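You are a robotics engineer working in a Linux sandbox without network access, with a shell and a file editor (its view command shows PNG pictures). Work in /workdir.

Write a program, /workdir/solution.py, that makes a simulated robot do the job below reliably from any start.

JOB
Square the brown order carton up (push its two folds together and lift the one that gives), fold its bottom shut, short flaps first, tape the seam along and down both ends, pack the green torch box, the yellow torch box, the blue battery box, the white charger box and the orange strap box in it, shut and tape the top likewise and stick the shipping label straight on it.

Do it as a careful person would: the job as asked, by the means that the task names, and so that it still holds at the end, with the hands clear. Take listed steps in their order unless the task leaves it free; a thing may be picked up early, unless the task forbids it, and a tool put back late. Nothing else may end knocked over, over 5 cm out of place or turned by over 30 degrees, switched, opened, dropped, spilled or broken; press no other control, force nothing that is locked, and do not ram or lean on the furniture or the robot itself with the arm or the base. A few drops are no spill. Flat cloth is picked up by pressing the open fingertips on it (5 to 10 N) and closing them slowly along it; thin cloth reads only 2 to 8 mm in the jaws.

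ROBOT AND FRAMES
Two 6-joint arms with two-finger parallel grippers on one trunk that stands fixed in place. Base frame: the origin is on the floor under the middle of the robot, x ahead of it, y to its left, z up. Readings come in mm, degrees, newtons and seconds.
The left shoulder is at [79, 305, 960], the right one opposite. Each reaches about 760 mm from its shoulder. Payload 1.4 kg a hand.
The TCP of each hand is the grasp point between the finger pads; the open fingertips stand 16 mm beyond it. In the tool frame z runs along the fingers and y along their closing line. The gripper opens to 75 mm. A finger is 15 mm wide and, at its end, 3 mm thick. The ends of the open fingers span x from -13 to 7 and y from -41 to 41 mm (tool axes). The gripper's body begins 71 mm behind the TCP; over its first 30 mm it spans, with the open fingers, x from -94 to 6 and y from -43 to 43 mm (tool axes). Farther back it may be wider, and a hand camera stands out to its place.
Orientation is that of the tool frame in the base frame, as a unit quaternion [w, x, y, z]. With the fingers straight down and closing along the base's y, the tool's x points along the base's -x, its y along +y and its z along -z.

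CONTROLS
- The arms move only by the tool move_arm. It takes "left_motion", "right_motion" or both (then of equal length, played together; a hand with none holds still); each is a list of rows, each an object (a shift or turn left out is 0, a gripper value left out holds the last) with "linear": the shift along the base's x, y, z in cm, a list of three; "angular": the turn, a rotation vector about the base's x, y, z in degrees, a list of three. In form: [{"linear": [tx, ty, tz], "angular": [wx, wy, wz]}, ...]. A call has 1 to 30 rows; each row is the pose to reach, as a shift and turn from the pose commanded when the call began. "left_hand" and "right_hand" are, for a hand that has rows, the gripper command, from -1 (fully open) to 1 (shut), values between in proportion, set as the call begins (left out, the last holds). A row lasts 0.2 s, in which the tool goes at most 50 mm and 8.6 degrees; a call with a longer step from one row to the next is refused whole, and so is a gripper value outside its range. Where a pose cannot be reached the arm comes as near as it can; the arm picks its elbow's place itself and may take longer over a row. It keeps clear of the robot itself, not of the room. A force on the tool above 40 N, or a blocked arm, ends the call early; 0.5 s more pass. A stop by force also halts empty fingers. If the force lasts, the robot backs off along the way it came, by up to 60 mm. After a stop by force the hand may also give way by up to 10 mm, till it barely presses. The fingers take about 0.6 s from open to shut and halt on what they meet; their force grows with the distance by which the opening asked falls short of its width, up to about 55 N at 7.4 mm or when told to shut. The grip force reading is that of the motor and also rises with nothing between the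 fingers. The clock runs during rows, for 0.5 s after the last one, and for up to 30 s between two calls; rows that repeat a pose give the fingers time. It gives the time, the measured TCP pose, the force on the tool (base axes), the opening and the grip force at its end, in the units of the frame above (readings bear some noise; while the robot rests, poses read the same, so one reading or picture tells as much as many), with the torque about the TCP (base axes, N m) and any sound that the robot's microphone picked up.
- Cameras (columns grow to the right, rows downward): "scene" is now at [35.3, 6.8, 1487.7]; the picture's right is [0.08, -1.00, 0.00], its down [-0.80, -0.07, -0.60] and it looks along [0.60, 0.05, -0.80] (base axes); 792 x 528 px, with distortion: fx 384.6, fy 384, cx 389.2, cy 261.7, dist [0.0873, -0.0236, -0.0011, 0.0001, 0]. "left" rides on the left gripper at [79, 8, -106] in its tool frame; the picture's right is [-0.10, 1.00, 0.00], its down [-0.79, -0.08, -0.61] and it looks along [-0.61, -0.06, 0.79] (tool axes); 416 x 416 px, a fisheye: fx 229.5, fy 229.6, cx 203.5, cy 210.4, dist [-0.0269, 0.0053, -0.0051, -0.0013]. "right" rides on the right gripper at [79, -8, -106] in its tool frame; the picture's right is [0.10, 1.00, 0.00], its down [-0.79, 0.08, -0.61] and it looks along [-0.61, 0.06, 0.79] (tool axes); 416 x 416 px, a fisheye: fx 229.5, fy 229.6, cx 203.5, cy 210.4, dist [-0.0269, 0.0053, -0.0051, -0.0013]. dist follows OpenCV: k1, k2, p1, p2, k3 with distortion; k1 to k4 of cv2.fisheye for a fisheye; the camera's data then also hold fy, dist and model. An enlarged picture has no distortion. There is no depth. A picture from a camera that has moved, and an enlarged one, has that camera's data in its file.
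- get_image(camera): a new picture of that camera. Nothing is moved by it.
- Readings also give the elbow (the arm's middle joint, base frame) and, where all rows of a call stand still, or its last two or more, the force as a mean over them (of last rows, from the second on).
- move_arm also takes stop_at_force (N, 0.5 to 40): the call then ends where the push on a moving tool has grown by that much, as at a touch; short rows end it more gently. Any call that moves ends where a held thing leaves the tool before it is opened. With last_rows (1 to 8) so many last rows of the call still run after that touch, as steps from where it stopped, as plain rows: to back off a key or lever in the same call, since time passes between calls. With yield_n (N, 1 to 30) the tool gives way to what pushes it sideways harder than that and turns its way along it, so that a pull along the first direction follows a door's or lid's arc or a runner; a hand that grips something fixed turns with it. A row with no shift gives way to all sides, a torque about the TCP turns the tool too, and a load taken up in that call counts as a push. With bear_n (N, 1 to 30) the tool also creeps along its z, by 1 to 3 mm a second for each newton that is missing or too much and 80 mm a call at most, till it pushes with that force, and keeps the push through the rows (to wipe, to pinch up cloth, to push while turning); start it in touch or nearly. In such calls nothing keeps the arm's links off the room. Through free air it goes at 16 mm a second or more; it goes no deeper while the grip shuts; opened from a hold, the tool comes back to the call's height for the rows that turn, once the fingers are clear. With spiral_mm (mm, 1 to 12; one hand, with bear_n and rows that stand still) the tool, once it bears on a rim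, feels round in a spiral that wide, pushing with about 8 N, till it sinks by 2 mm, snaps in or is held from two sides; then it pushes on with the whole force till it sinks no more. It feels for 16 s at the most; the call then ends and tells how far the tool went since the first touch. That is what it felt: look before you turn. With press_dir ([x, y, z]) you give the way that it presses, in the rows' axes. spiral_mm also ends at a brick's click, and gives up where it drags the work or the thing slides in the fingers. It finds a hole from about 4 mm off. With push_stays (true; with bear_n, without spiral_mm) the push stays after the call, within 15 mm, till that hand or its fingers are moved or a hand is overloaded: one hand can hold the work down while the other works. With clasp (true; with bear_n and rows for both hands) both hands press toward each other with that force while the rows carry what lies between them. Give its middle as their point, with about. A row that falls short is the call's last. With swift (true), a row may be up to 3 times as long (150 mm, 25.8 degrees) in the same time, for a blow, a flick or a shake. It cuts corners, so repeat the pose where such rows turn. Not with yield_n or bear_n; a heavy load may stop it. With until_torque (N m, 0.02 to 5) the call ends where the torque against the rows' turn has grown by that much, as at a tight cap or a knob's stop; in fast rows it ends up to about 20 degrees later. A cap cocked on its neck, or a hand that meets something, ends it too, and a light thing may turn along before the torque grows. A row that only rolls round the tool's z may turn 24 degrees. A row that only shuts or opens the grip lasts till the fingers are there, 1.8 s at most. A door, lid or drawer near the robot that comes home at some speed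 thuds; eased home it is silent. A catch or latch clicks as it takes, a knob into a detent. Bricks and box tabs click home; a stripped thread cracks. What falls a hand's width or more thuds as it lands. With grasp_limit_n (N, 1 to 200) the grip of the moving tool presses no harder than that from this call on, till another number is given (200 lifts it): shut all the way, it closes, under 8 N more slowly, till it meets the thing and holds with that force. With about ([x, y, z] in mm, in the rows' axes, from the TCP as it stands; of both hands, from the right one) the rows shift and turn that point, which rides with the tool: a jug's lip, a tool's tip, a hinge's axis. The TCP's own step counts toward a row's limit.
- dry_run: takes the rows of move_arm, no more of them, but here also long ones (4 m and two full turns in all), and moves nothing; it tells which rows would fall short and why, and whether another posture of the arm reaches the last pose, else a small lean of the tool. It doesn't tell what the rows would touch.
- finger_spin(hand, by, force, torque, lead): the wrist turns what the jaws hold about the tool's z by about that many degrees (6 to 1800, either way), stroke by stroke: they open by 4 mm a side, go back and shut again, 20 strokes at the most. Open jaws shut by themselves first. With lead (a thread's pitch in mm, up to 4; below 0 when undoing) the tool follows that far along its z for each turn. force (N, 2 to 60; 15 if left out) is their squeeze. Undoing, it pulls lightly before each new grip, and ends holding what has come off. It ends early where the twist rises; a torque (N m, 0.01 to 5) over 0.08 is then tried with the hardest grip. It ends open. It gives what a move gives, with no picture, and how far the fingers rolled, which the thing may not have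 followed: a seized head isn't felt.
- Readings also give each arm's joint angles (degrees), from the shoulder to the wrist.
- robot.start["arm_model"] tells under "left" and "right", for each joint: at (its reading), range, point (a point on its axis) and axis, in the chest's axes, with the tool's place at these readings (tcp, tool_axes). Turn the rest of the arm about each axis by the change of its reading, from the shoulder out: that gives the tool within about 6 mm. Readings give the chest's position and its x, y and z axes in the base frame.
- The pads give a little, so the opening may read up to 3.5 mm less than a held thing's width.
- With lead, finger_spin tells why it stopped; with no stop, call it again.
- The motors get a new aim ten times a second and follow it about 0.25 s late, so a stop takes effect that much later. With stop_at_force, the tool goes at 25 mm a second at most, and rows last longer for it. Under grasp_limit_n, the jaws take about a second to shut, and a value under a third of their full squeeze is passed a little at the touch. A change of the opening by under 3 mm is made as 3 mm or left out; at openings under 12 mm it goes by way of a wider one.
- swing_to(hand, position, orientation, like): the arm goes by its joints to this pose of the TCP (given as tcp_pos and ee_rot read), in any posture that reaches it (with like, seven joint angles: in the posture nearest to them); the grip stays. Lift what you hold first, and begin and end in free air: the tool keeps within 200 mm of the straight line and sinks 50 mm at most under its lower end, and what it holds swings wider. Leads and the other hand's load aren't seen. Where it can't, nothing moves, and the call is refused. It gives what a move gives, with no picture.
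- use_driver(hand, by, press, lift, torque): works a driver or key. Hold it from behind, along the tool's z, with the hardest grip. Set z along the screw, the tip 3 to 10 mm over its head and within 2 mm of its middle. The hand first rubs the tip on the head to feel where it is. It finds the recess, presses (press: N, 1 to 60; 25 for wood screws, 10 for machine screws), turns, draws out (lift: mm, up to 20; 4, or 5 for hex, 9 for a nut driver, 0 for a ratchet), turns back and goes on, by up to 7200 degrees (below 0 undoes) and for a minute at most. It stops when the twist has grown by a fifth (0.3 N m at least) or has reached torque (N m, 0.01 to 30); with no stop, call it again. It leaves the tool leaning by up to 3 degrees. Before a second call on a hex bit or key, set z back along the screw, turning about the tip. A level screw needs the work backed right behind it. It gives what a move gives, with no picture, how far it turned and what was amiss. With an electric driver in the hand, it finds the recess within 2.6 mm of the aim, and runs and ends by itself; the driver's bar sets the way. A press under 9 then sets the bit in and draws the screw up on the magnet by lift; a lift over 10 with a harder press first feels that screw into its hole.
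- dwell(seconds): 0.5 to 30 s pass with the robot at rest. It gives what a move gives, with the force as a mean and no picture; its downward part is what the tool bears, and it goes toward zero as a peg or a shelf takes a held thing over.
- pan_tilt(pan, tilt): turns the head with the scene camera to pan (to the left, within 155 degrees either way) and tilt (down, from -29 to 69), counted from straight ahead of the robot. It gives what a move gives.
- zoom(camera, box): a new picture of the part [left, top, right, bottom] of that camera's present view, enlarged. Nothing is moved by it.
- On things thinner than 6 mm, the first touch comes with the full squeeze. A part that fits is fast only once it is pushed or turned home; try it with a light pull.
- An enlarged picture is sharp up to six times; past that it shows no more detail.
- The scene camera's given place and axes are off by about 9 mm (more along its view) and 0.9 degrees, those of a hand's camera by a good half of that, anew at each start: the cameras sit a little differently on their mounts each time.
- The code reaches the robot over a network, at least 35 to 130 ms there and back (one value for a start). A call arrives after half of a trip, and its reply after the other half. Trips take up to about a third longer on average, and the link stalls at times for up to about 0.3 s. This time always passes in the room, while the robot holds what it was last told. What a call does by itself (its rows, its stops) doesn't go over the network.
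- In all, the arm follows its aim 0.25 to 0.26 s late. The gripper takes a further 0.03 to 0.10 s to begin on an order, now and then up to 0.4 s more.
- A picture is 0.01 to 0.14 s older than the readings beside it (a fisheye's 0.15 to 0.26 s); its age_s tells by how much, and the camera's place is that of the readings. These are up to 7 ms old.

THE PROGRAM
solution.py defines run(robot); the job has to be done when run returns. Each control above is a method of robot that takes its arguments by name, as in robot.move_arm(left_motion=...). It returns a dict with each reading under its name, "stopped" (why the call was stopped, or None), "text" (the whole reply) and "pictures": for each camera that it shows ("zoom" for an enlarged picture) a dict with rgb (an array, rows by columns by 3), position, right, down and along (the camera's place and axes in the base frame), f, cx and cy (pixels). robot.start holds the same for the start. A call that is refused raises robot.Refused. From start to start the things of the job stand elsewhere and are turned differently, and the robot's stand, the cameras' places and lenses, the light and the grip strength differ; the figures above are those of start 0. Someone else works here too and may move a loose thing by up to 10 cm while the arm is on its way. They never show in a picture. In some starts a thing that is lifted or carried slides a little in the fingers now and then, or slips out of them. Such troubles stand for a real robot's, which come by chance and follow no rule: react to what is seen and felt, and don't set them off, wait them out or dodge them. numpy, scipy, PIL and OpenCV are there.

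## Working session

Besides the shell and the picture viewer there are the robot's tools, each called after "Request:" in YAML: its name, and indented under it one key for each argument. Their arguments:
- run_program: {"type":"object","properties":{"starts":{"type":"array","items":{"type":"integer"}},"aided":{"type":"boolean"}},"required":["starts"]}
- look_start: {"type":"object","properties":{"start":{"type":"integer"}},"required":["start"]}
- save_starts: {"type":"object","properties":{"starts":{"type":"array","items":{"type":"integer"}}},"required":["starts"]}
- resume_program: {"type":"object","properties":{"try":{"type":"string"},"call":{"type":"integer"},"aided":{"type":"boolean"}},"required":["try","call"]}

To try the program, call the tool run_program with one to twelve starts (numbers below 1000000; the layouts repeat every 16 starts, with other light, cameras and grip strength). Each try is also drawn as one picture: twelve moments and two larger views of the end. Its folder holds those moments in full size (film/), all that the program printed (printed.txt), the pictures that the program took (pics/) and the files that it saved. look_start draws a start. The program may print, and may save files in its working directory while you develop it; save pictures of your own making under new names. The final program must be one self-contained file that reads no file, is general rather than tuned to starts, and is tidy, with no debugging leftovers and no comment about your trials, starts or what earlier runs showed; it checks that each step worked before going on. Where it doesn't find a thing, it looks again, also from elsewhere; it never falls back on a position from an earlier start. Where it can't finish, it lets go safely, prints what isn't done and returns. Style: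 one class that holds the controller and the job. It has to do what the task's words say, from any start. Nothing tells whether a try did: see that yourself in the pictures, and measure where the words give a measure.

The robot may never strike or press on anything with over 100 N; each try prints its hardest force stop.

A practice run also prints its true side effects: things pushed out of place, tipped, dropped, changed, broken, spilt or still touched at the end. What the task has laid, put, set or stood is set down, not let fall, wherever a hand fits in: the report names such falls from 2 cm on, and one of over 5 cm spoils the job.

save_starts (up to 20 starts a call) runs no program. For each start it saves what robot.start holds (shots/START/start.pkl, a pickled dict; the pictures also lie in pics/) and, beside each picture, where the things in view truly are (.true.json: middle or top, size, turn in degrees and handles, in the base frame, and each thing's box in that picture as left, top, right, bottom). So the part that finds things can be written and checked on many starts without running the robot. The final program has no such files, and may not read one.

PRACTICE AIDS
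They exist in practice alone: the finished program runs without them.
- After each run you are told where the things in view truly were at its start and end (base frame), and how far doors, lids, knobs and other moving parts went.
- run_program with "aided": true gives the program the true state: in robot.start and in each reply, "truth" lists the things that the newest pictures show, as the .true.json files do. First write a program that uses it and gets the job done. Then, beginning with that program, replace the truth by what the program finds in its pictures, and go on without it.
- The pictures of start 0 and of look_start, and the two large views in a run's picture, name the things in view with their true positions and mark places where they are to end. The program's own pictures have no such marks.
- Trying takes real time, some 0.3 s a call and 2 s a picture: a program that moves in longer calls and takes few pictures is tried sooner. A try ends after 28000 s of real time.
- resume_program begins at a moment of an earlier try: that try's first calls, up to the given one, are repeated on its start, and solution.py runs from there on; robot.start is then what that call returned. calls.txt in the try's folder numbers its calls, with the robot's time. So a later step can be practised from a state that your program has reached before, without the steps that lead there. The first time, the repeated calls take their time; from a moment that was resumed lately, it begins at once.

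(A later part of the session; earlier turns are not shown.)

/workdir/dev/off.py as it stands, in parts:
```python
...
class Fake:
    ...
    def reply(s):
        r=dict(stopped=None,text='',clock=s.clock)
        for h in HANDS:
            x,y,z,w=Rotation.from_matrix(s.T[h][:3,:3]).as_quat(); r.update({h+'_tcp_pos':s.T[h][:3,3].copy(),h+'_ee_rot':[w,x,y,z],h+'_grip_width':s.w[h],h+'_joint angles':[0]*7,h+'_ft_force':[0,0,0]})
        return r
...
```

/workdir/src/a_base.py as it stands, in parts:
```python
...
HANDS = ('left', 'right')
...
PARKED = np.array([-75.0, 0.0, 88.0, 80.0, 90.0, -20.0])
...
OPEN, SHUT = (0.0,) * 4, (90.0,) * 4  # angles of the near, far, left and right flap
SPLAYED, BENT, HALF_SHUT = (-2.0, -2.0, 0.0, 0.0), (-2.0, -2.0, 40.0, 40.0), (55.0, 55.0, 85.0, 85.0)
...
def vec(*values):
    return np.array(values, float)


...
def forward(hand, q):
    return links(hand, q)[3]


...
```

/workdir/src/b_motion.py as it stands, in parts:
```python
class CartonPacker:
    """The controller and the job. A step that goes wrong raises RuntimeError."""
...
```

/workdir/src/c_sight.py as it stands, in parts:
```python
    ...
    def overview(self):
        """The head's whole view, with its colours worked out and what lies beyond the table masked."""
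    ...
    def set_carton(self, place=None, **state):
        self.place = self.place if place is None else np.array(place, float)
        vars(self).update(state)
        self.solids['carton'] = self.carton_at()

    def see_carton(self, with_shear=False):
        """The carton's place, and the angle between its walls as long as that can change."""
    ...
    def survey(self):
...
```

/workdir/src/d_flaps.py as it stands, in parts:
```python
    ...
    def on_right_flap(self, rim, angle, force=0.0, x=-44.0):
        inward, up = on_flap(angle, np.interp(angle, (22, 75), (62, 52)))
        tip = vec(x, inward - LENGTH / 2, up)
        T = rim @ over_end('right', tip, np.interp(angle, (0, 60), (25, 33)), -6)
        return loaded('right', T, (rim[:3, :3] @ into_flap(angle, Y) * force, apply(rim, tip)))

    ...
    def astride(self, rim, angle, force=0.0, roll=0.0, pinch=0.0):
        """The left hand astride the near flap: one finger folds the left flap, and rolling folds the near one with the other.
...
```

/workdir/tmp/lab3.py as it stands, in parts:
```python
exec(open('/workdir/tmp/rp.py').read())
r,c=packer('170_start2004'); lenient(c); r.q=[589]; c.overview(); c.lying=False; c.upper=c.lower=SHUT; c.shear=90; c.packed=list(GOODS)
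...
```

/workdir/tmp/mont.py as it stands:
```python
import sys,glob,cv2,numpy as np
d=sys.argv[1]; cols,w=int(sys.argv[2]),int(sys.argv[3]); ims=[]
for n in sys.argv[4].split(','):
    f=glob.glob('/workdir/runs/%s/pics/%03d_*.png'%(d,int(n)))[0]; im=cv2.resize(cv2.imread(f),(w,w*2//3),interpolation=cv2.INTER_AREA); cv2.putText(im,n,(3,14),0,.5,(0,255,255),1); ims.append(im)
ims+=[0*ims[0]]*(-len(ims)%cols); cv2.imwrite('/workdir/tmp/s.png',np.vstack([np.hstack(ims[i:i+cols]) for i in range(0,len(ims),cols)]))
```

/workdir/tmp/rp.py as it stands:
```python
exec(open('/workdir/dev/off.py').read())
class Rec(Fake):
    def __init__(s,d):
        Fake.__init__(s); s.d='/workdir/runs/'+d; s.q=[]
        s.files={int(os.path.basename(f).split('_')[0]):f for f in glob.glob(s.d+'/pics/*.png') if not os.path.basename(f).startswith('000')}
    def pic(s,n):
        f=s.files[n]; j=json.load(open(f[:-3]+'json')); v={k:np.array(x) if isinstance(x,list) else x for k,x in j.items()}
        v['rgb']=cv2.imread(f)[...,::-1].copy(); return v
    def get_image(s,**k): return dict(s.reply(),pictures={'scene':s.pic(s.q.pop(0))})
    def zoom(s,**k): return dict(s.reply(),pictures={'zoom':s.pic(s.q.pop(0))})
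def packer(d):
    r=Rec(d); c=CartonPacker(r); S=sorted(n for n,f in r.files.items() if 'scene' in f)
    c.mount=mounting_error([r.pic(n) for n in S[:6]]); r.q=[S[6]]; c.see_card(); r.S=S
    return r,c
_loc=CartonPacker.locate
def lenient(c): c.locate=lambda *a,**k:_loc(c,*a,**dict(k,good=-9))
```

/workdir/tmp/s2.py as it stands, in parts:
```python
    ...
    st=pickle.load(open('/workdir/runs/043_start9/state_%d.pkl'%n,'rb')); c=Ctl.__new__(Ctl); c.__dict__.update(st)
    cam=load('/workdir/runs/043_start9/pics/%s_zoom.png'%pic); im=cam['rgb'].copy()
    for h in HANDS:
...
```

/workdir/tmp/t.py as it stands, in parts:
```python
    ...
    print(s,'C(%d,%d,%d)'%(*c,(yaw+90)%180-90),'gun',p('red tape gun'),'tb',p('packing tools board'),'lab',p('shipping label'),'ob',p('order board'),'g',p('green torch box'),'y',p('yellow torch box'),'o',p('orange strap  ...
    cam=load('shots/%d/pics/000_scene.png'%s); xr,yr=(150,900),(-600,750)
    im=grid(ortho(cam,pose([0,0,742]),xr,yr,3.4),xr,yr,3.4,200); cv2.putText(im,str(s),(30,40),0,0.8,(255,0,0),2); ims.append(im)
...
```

View /workdir/tmp/s1.png

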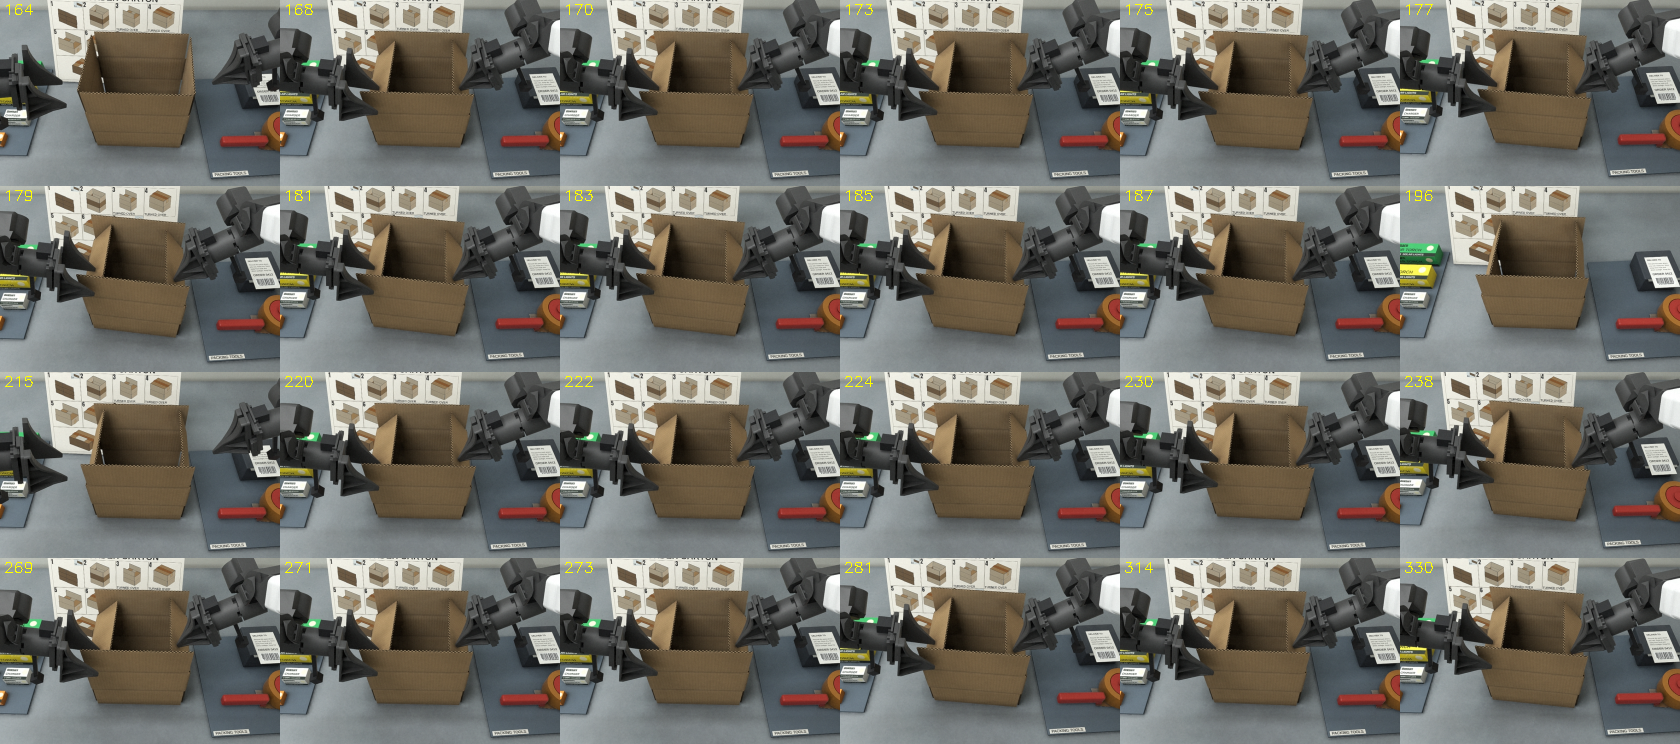

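View /workdir/tmp/s2.png

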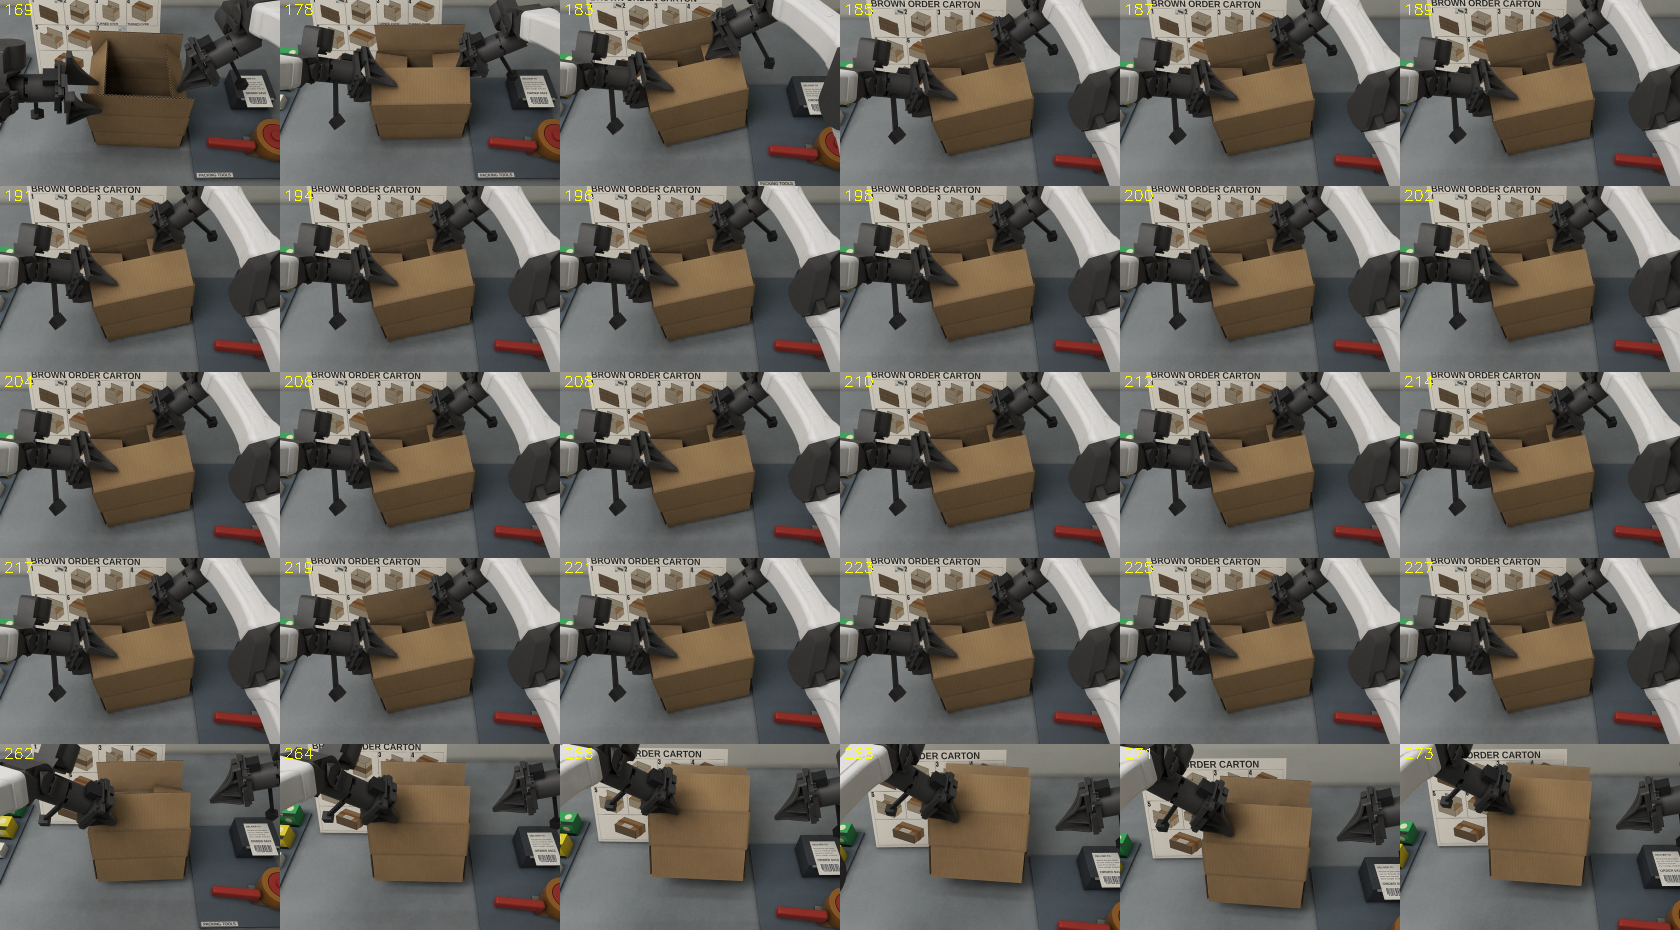

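```bash
cd /workdir; cat > tmp/s15.py <<'E'
exec(open('/workdir/tmp/rp.py').read())
r=Rec('171_start2015'); c=CartonPacker(r); r.q=sorted(r.files); c.survey(); lenient(c)
r.q=[98]; c.overview(); c.lying=False; c.upper,c.lower=SPLAYED,OPEN; c.shear=90; c.set_carton(vec(438,10,0))
def hands(a,f):
    rim=c.rim(); r.T={'left':c.astride(rim,a),'right':c.on_right_flap(rim,a)}; r.w={'left':70.,'right':0.}; c.reading.update(r.reply())
for n in (153,157,160,164,168,170,173,175,177,179,181,183,185,187,196,199,205,208,212,215,220,222,224,226,228,230,232,234,236,238,269,271,273,275,277,279,281):
    if n==168: c.upper=BENT
    if 168<=n<=187 or 220<=n<=238 or n>=269: hands(30,0)
    else: r.T={h:forward(h,PARKED) for h in HANDS}; c.reading.update(r.reply())
    r.q=[n]*3; c.see_carton(); print(n,c.place,'%.1f'%c.shear,flush=True)
E
timeout 100 python3 tmp/s15.py; ls runs/171_start2014/pics | grep png | sort -n | tr '\n' ' ' | sed 's/_zoom.png/z/g; s/_scene.png/S/g' | cut -c250-500; python3 tmp/mont.py 171_start2024 2 660 178,183,194,227;  cp tmp/s.png tmp/s2.png; python3 tmp/mont.py 171_start2015 2 660 168,179,220,238; cp tmp/s.png tmp/s1.png; awk '$1>150 && $1<180' runs/171_start2024/calls.txt | awk '{printf "%s:%s:%s ", $1,$2,substr($4,1,4)} END{print ""}'
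```

```text
153 [439.    -0.8    1.91] 87.8
157 [438.86  -0.45   1.99] 87.8
160 [440.49  20.32  -3.05] 89.8
164 [441.2   19.96  -2.61] 89.2
168 [441.19  18.48  -2.41] 87.6
170 [441.07  18.84  -2.47] 87.8
173 [440.88  18.26  -2.61] 87.7
175 [436.97  18.61  -4.63] 89.8
177 [435.58  17.93  -6.05] 90.2
179 [432.47  20.82  -8.04] 93.6
181 [432.56  20.87  -7.96] 93.7
183 [432.56  20.87  -7.96] 93.7
185 [432.56  20.87  -7.96] 93.7
187 [432.56  20.87  -7.96] 93.7
196 [441.71  20.44  -2.67] 89.1
199 [441.8   20.52  -2.72] 89.1
205 [442.38   0.07   1.5 ] 88.7
208 [441.81  -0.11   1.88] 88.5
212 [440.23  12.67  -2.33] 90.3
215 [440.71  12.53  -2.14] 90.1
220 [440.7   11.52  -2.16] 88.5
222 [440.83  11.73  -2.16] 88.6
224 [441.26  11.7   -2.34] 88.8
226 [441.3   11.82  -2.44] 89.1
228 [441.18  11.57  -2.45] 88.9
230 [440.32  10.25  -3.79] 89.5
232 [435.7   13.61  -6.42] 94.1
234 [435.42  13.29  -6.33] 93.9
236 [435.42  13.2   -6.33] 93.9
238 [435.5   13.45  -6.29] 93.9
269 [443.69  20.82  -1.79] 88.4
271 [443.61  18.87  -1.83] 87.1
273 [443.81  18.56  -1.95] 87.1
275 [442.43  18.99  -3.07] 88.4
277 [440.17  18.45  -4.01] 89.0
279 [438.66  17.03  -5.87] 90.0
281 [438.85  21.03  -5.94] 92.7
6z 117z 121z 127z 131z 134z 138z 143z 145z 147z 149z 151z 153z 163z 167z 169z 171z 174z 176z 177z 181z 183z 186z 189z 192z 193z 196z 213z 214z 220z 226z 227z 229z 250z 251z 252z 255z 262z 263z 266z 271z 275z 281z 282z 286z 288z 295z 320z 321z 323z 330
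151:277.9:zoom 152:279.1:move 153:283.3:move 154:285.8:move 155:285.9:zoom 156:288.1:move 157:288.2:zoom 158:289.6:move 159:289.7:zoom 160:291.0:move 161:291.2:zoom 162:292.5:move 163:292.7:zoom 164:294.0:move 165:294.2:zoom 166:295.5:move 167:295.7:zoom 168:297.0:move 169:297.2:zoom 170:298.5:move 171:298.7:zoom 172:300.0:move 173:300.2:zoom 174:301.6:move 175:301.7:zoom 176:303.1:move 177:303.2:zoom 178:304.6:move 179:304.8:zoom 
```

View /workdir/tmp/s2.png

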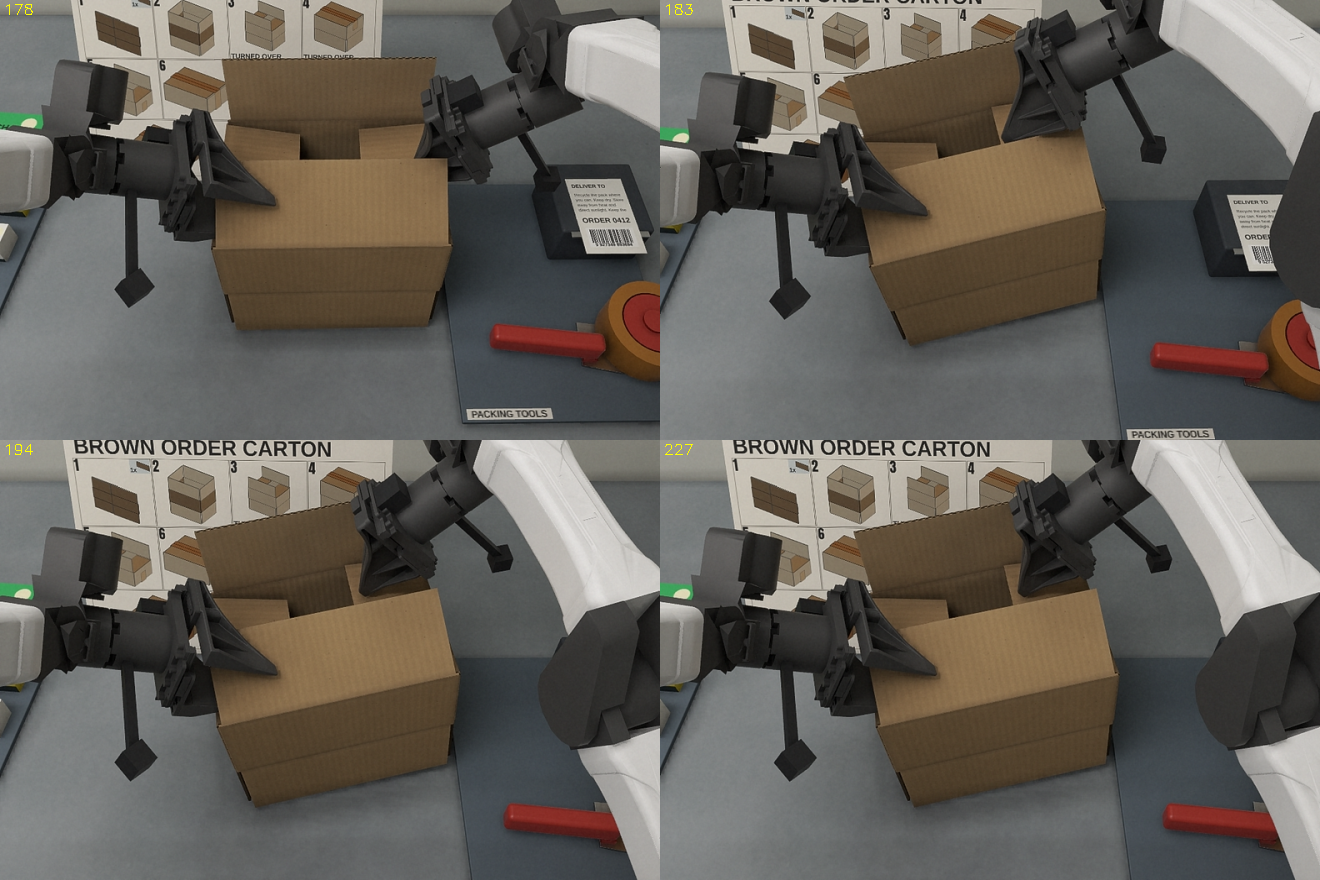

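View /workdir/tmp/s1.png

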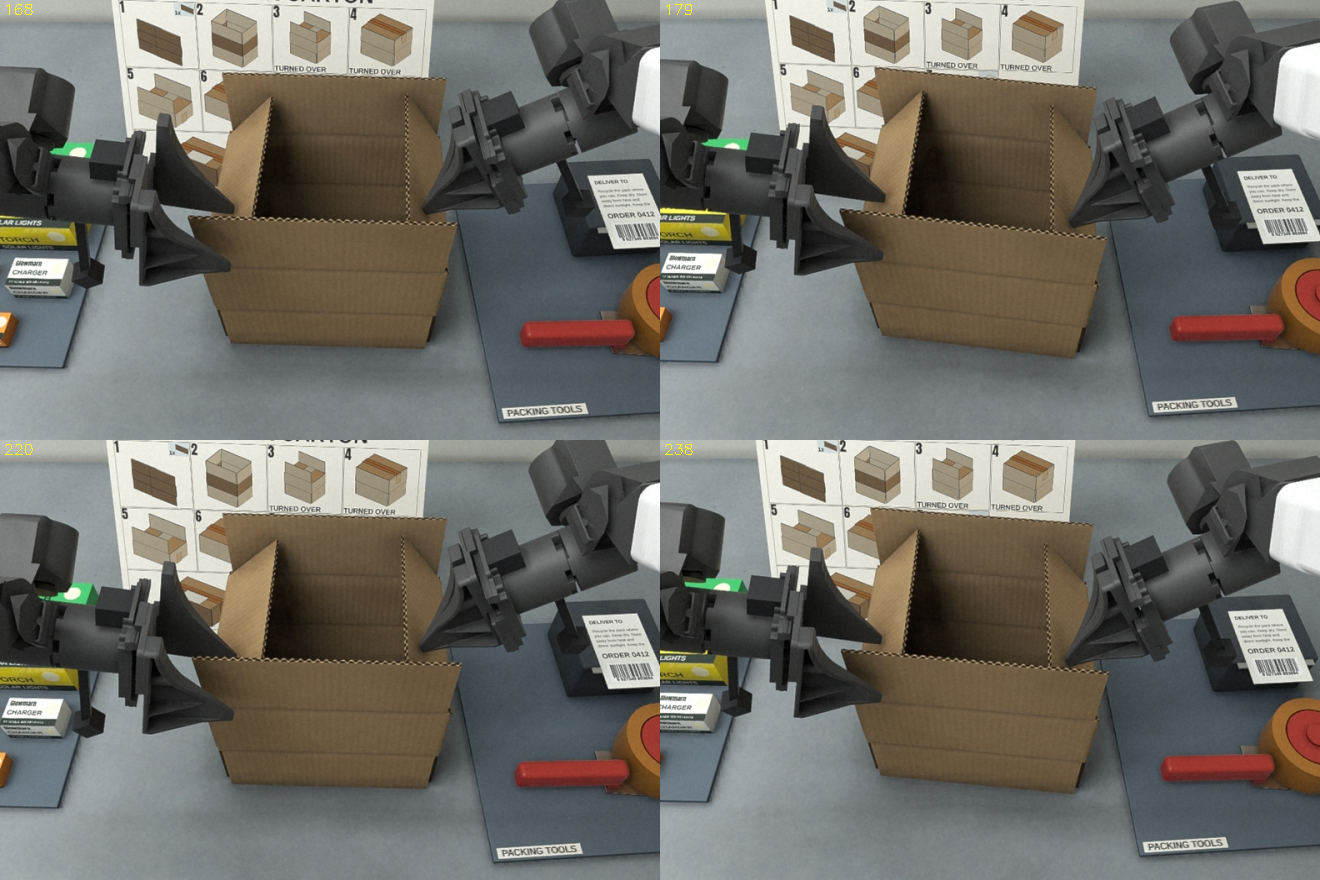

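```bash
cd /workdir; python3 tmp/mont.py 171_start2020 6 280 327,331,332,338,339,346,347,353,354,355,356,363,364,370,371,378,379,385,386,387,388,398,399,400; cp tmp/s.png tmp/s1.png; python3 tmp/mont.py 171_start2013 6 280 354,364,373,374,375,376,377,386,387,388,389,390,391,392,393,399,401,409,418,427,443,460,462,470; cp tmp/s.png tmp/s2.png; sed -n 404,447p src/a_base.py;  sed -n 462,535p src/a_base.py; grep -n -A14 "^def box_scores" src/a_base.py;  grep -n -A22 "^def box_layers" src/a_base.py
```

```text
# ---------------------------------------------------------------- pictures

def project(view, points):
    d = np.asarray(points, float) - view['position']
    x, y, z = d @ view['right'], d @ view['down'], d @ view['along']
    k = view.get('dist')
    if view.get('model') == 'fisheye':
        r = np.hypot(x, y) + 1e-9
        t = np.arctan2(r, z)
        scale = t * np.polyval([*k[::-1], 1], t * t) / r
        x, y = x * scale, y * scale
    else:
        x, y = x / np.maximum(z, 1), y / np.maximum(z, 1)
        if k is not None:
            r2 = np.minimum(x * x + y * y, 2.5)
            scale = 1 + r2 * (k[0] + r2 * (k[1] + r2 * k[4]))
            x, y = x * scale + 2 * k[2] * x * y + k[3] * (r2 + 2 * x * x), y * scale + k[2] * (r2 + 2 * y * y) + 2 * k[3] * x * y
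    return np.stack([view['cx'] + view['f'] * x, view['cy'] + view.get('fy', view['f']) * y], -1)


def on_plane(view, pixels, height):
    """Where the rays through pixels meet a level plane."""
    axes = np.array([view['right'], view['down'], view['along']])
    focus = vec(view['f'], view.get('fy', view['f']))
    slopes = (np.asarray(pixels, float) - (view['cx'], view['cy'])) / focus
    for _ in range(12):
        rays = np.concatenate([slopes, np.ones(slopes.shape[:-1] + (1,))], -1) @ axes
        slopes = slopes + (pixels - project(view, view['position'] + 100 * rays)) / focus
    return view['position'] + rays * ((height - view['position'][2]) / rays[..., 2])[..., None]


def remounted(view, error):
    """A view corrected by its camera's mounting error: a shift and a rotation vector in its own axes."""
    axes = np.column_stack([view['right'], view['down'], view['along']])
    right, down, along = (axes @ from_rotvec(error[3:])).T
    return dict(view, position=view['position'] + axes @ error[:3], right=right, down=down, along=along)


def halved(view):
    small = cv2.resize(view['rgb'], None, fx=0.5, fy=0.5, interpolation=cv2.INTER_AREA)
    return dict(view, rgb=small, f=view['f'] / 2, cx=view['cx'] / 2 - 0.25, cy=view['cy'] / 2 - 0.25)


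def mounting_error(views):
    """The head camera's mounting error that makes its views of the table agree with one another."""
    step, error = 1.5, np.zeros(6)
    grid, spread = table_grid(step), vec(6, 6, 9, 0.6, 0.6, 0.6)
    tracking = dict(winSize=(19, 19), maxLevel=2)

    def flattened(view):
        image, seen = sampled(view, cv2.cvtColor(view['rgb'], cv2.COLOR_RGB2GRAY).astype(np.float32), grid)
        image = np.log(cv2.GaussianBlur(image, (0, 0), 1.2).clip(0) + 10)
        image = np.clip(128 + 250 * (image - cv2.GaussianBlur(image, (0, 0), 10)), 0, 255).astype(np.uint8)
        return image, cv2.erode(seen.astype(np.uint8), np.ones((21, 21)))

    def residuals(error, matches):
        gaps = [on_plane(remounted(views[i], error), a, TABLE + 6) - on_plane(remounted(views[j], error), b, TABLE + 6)
                for i, j, a, b in matches]
        return np.concatenate([0.5 * error / spread] + [gap[:, :2].ravel() for gap in gaps])

    for _ in range(2):
        now = [remounted(view, error) for view in views]
        flats, matches = [flattened(view) for view in now], []
        for i, j in itertools.combinations(range(len(views)), 2):
            here = cv2.goodFeaturesToTrack(flats[i][0], 400, 0.02, 8, mask=flats[i][1] & flats[j][1])
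            if here is None:
                continue
            there, found, _ = cv2.calcOpticalFlowPyrLK(flats[i][0], flats[j][0], here, None, **tracking)
            back, found_back, _ = cv2.calcOpticalFlowPyrLK(flats[j][0], flats[i][0], there, None, **tracking)
            good = (found & found_back)[:, 0].astype(bool) & (np.linalg.norm(back - here, axis=-1)[:, 0] < 0.4)
            a, b = (grid[0, 0] - step * np.pad(cells[good, 0, ::-1], ((0, 0), (0, 1))) for cells in (here, there))
            matches.append((i, j, project(now[i], a), project(now[j], b)))
        for scale in (2, 0.5):
            error = least_squares(residuals, error, loss='cauchy', f_scale=scale, x_scale=spread, args=(matches,)).x
    return error


def chroma(view):
    """Per pixel: red against blue, green against both, and brightness, all logarithmic."""
    red, green, blue = np.moveaxis(np.log(view['rgb'].astype(np.float32) + 4), -1, 0)
    return cv2.GaussianBlur(np.dstack([red - blue, green - (red + blue) / 2, (red + green + blue) / 3]), (0, 0), 0.6)


def table_tint(view):
    """The commonest greyish chroma on the table plane."""
    values, seen = sampled(view, cv2.blur(chroma(view), (3, 3)), table_grid(8.0)[:-15])
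    values = values[seen & (np.abs(values[..., 0]) < 0.35) & (np.abs(values[..., 1]) < 0.12) & (values[..., 2] > 4.3)]
    trials = np.arange(-0.35, 0.35, 0.005)
    near = np.abs(values[:, :1] - trials) < 0.025
    return np.median(values[near[:, near.sum(0).argmax()], :2], 0)


def table_light(values, tint, unhidden):
    """The brightness that the bare table top has near each pixel, leaving out shadows and the floor."""
    bare = (np.linalg.norm(values[..., :2] - tint, axis=-1) < 0.055) & (values[..., 2] > 4.2)
    bare = cv2.erode(bare * unhidden, np.ones((3, 3)))
    usual = np.median(values[bare > 0, 2])
    for _ in range(3):
        total, weight = (cv2.GaussianBlur(image, (0, 0), 35) for image in ((values[..., 2] - usual) * bare, bare))
        light = usual + total / (weight + 0.003)
        bare = bare * (values[..., 2] > light - 0.1)
    return light


def tones(values, tint, light):
    """Hue, saturation and brightness of each pixel, relative to the table top's tint and light."""
    warm, green = np.moveaxis(values[..., :2] - tint, -1, 0)
    brightness = values[..., 2] + (4 * (values[..., 2] - 5.5)).clip(0)  # what reads as full white is brighter still
    return (np.degrees(np.arctan2(green, warm)) + 90) % 360 - 90, np.hypot(warm, green), brightness - light


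def likeness(view, colour):
    """Per pixel: 1 where it has the colour, -1 where it has another, 0 where that can't be told."""
    _, saturation, light = view['tones']
    score = np.ones_like(light)
    for values, (low, high), soft in zip(view['tones'], COLOURS[colour], (3, min(0.12, abs(COLOURS[colour][1][0]) / 2), 0.1)):
552:def box_scores(view, colour):
553-    """Scores for the layers of box_layers."""
554-    score, dark, pale = likeness(view, colour), likeness(view, 'dark'), likeness(view, 'white').clip(0)
555-    if 'pale ' + colour in COLOURS:
556-        score = np.maximum(score, likeness(view, 'pale ' + colour))
557-    if colour == 'blue':
558-        score[in_large_patch(view, np.maximum(score, likeness(view, 'deep blue')) > 0, 6000)] = -1
559-    shaded = -0.3 * dark - 0.4 * pale if colour == 'white' else 0.7 * score.clip(0)
560-    return [np.maximum(score, 0.5 * (dark.clip(0) + pale - 1.2 * view['unhidden'])), 0.5 * (dark.clip(0) - score.clip(0)), shaded]
561-
562-
563-def outline(view, parts):
564-    """The picture's area that convex parts, each given by its points, cover together."""
565-    cover = np.zeros(view['rgb'].shape[:2], np.uint8)
566-    for points in parts:
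383:def box_layers(T, size, eye):
384-    """A printed box as seen from eye: the coloured part of its top, its dark bands, the coloured parts of its sides."""
385-    length, width, height = size
386-    eye = apply(inverse(T), eye)
387-    x, y, _ = np.sign(eye) * size / 2
388-    bands, sides = [solid(T, (0, -0.375 * width, height / 2), (length, width / 4, 0))], []
389-    if abs(eye[0]) > length / 2:
390-        sides.append(solid(T, (x, 0, 0), (0, width, height)))
391-    if abs(eye[1]) > width / 2:
392-        sides.append(solid(T, (0, y, height / 8), (length, 0, 0.75 * height)))
393-        bands.append(solid(T, (0, y, -0.375 * height), (length, 0, height / 4)))
394-    return [corners([solid(T, (0, width / 8, height / 2), (length, 0.75 * width, 0))]), corners(bands), corners(sides)]
395-
396-
397-def label_parts(L):
398-    return corners([solid(L, (0, 0, 0), (*LABEL_SIZE, 0))])
399-
400-
401-def sign_solid(foot):
402-    """The instruction card, which leans back from its foot."""
403-    return solid(foot @ pose(R=rot(Y, 35)), (0, 0, 150), (2, 424, 300))
404-
405-
```

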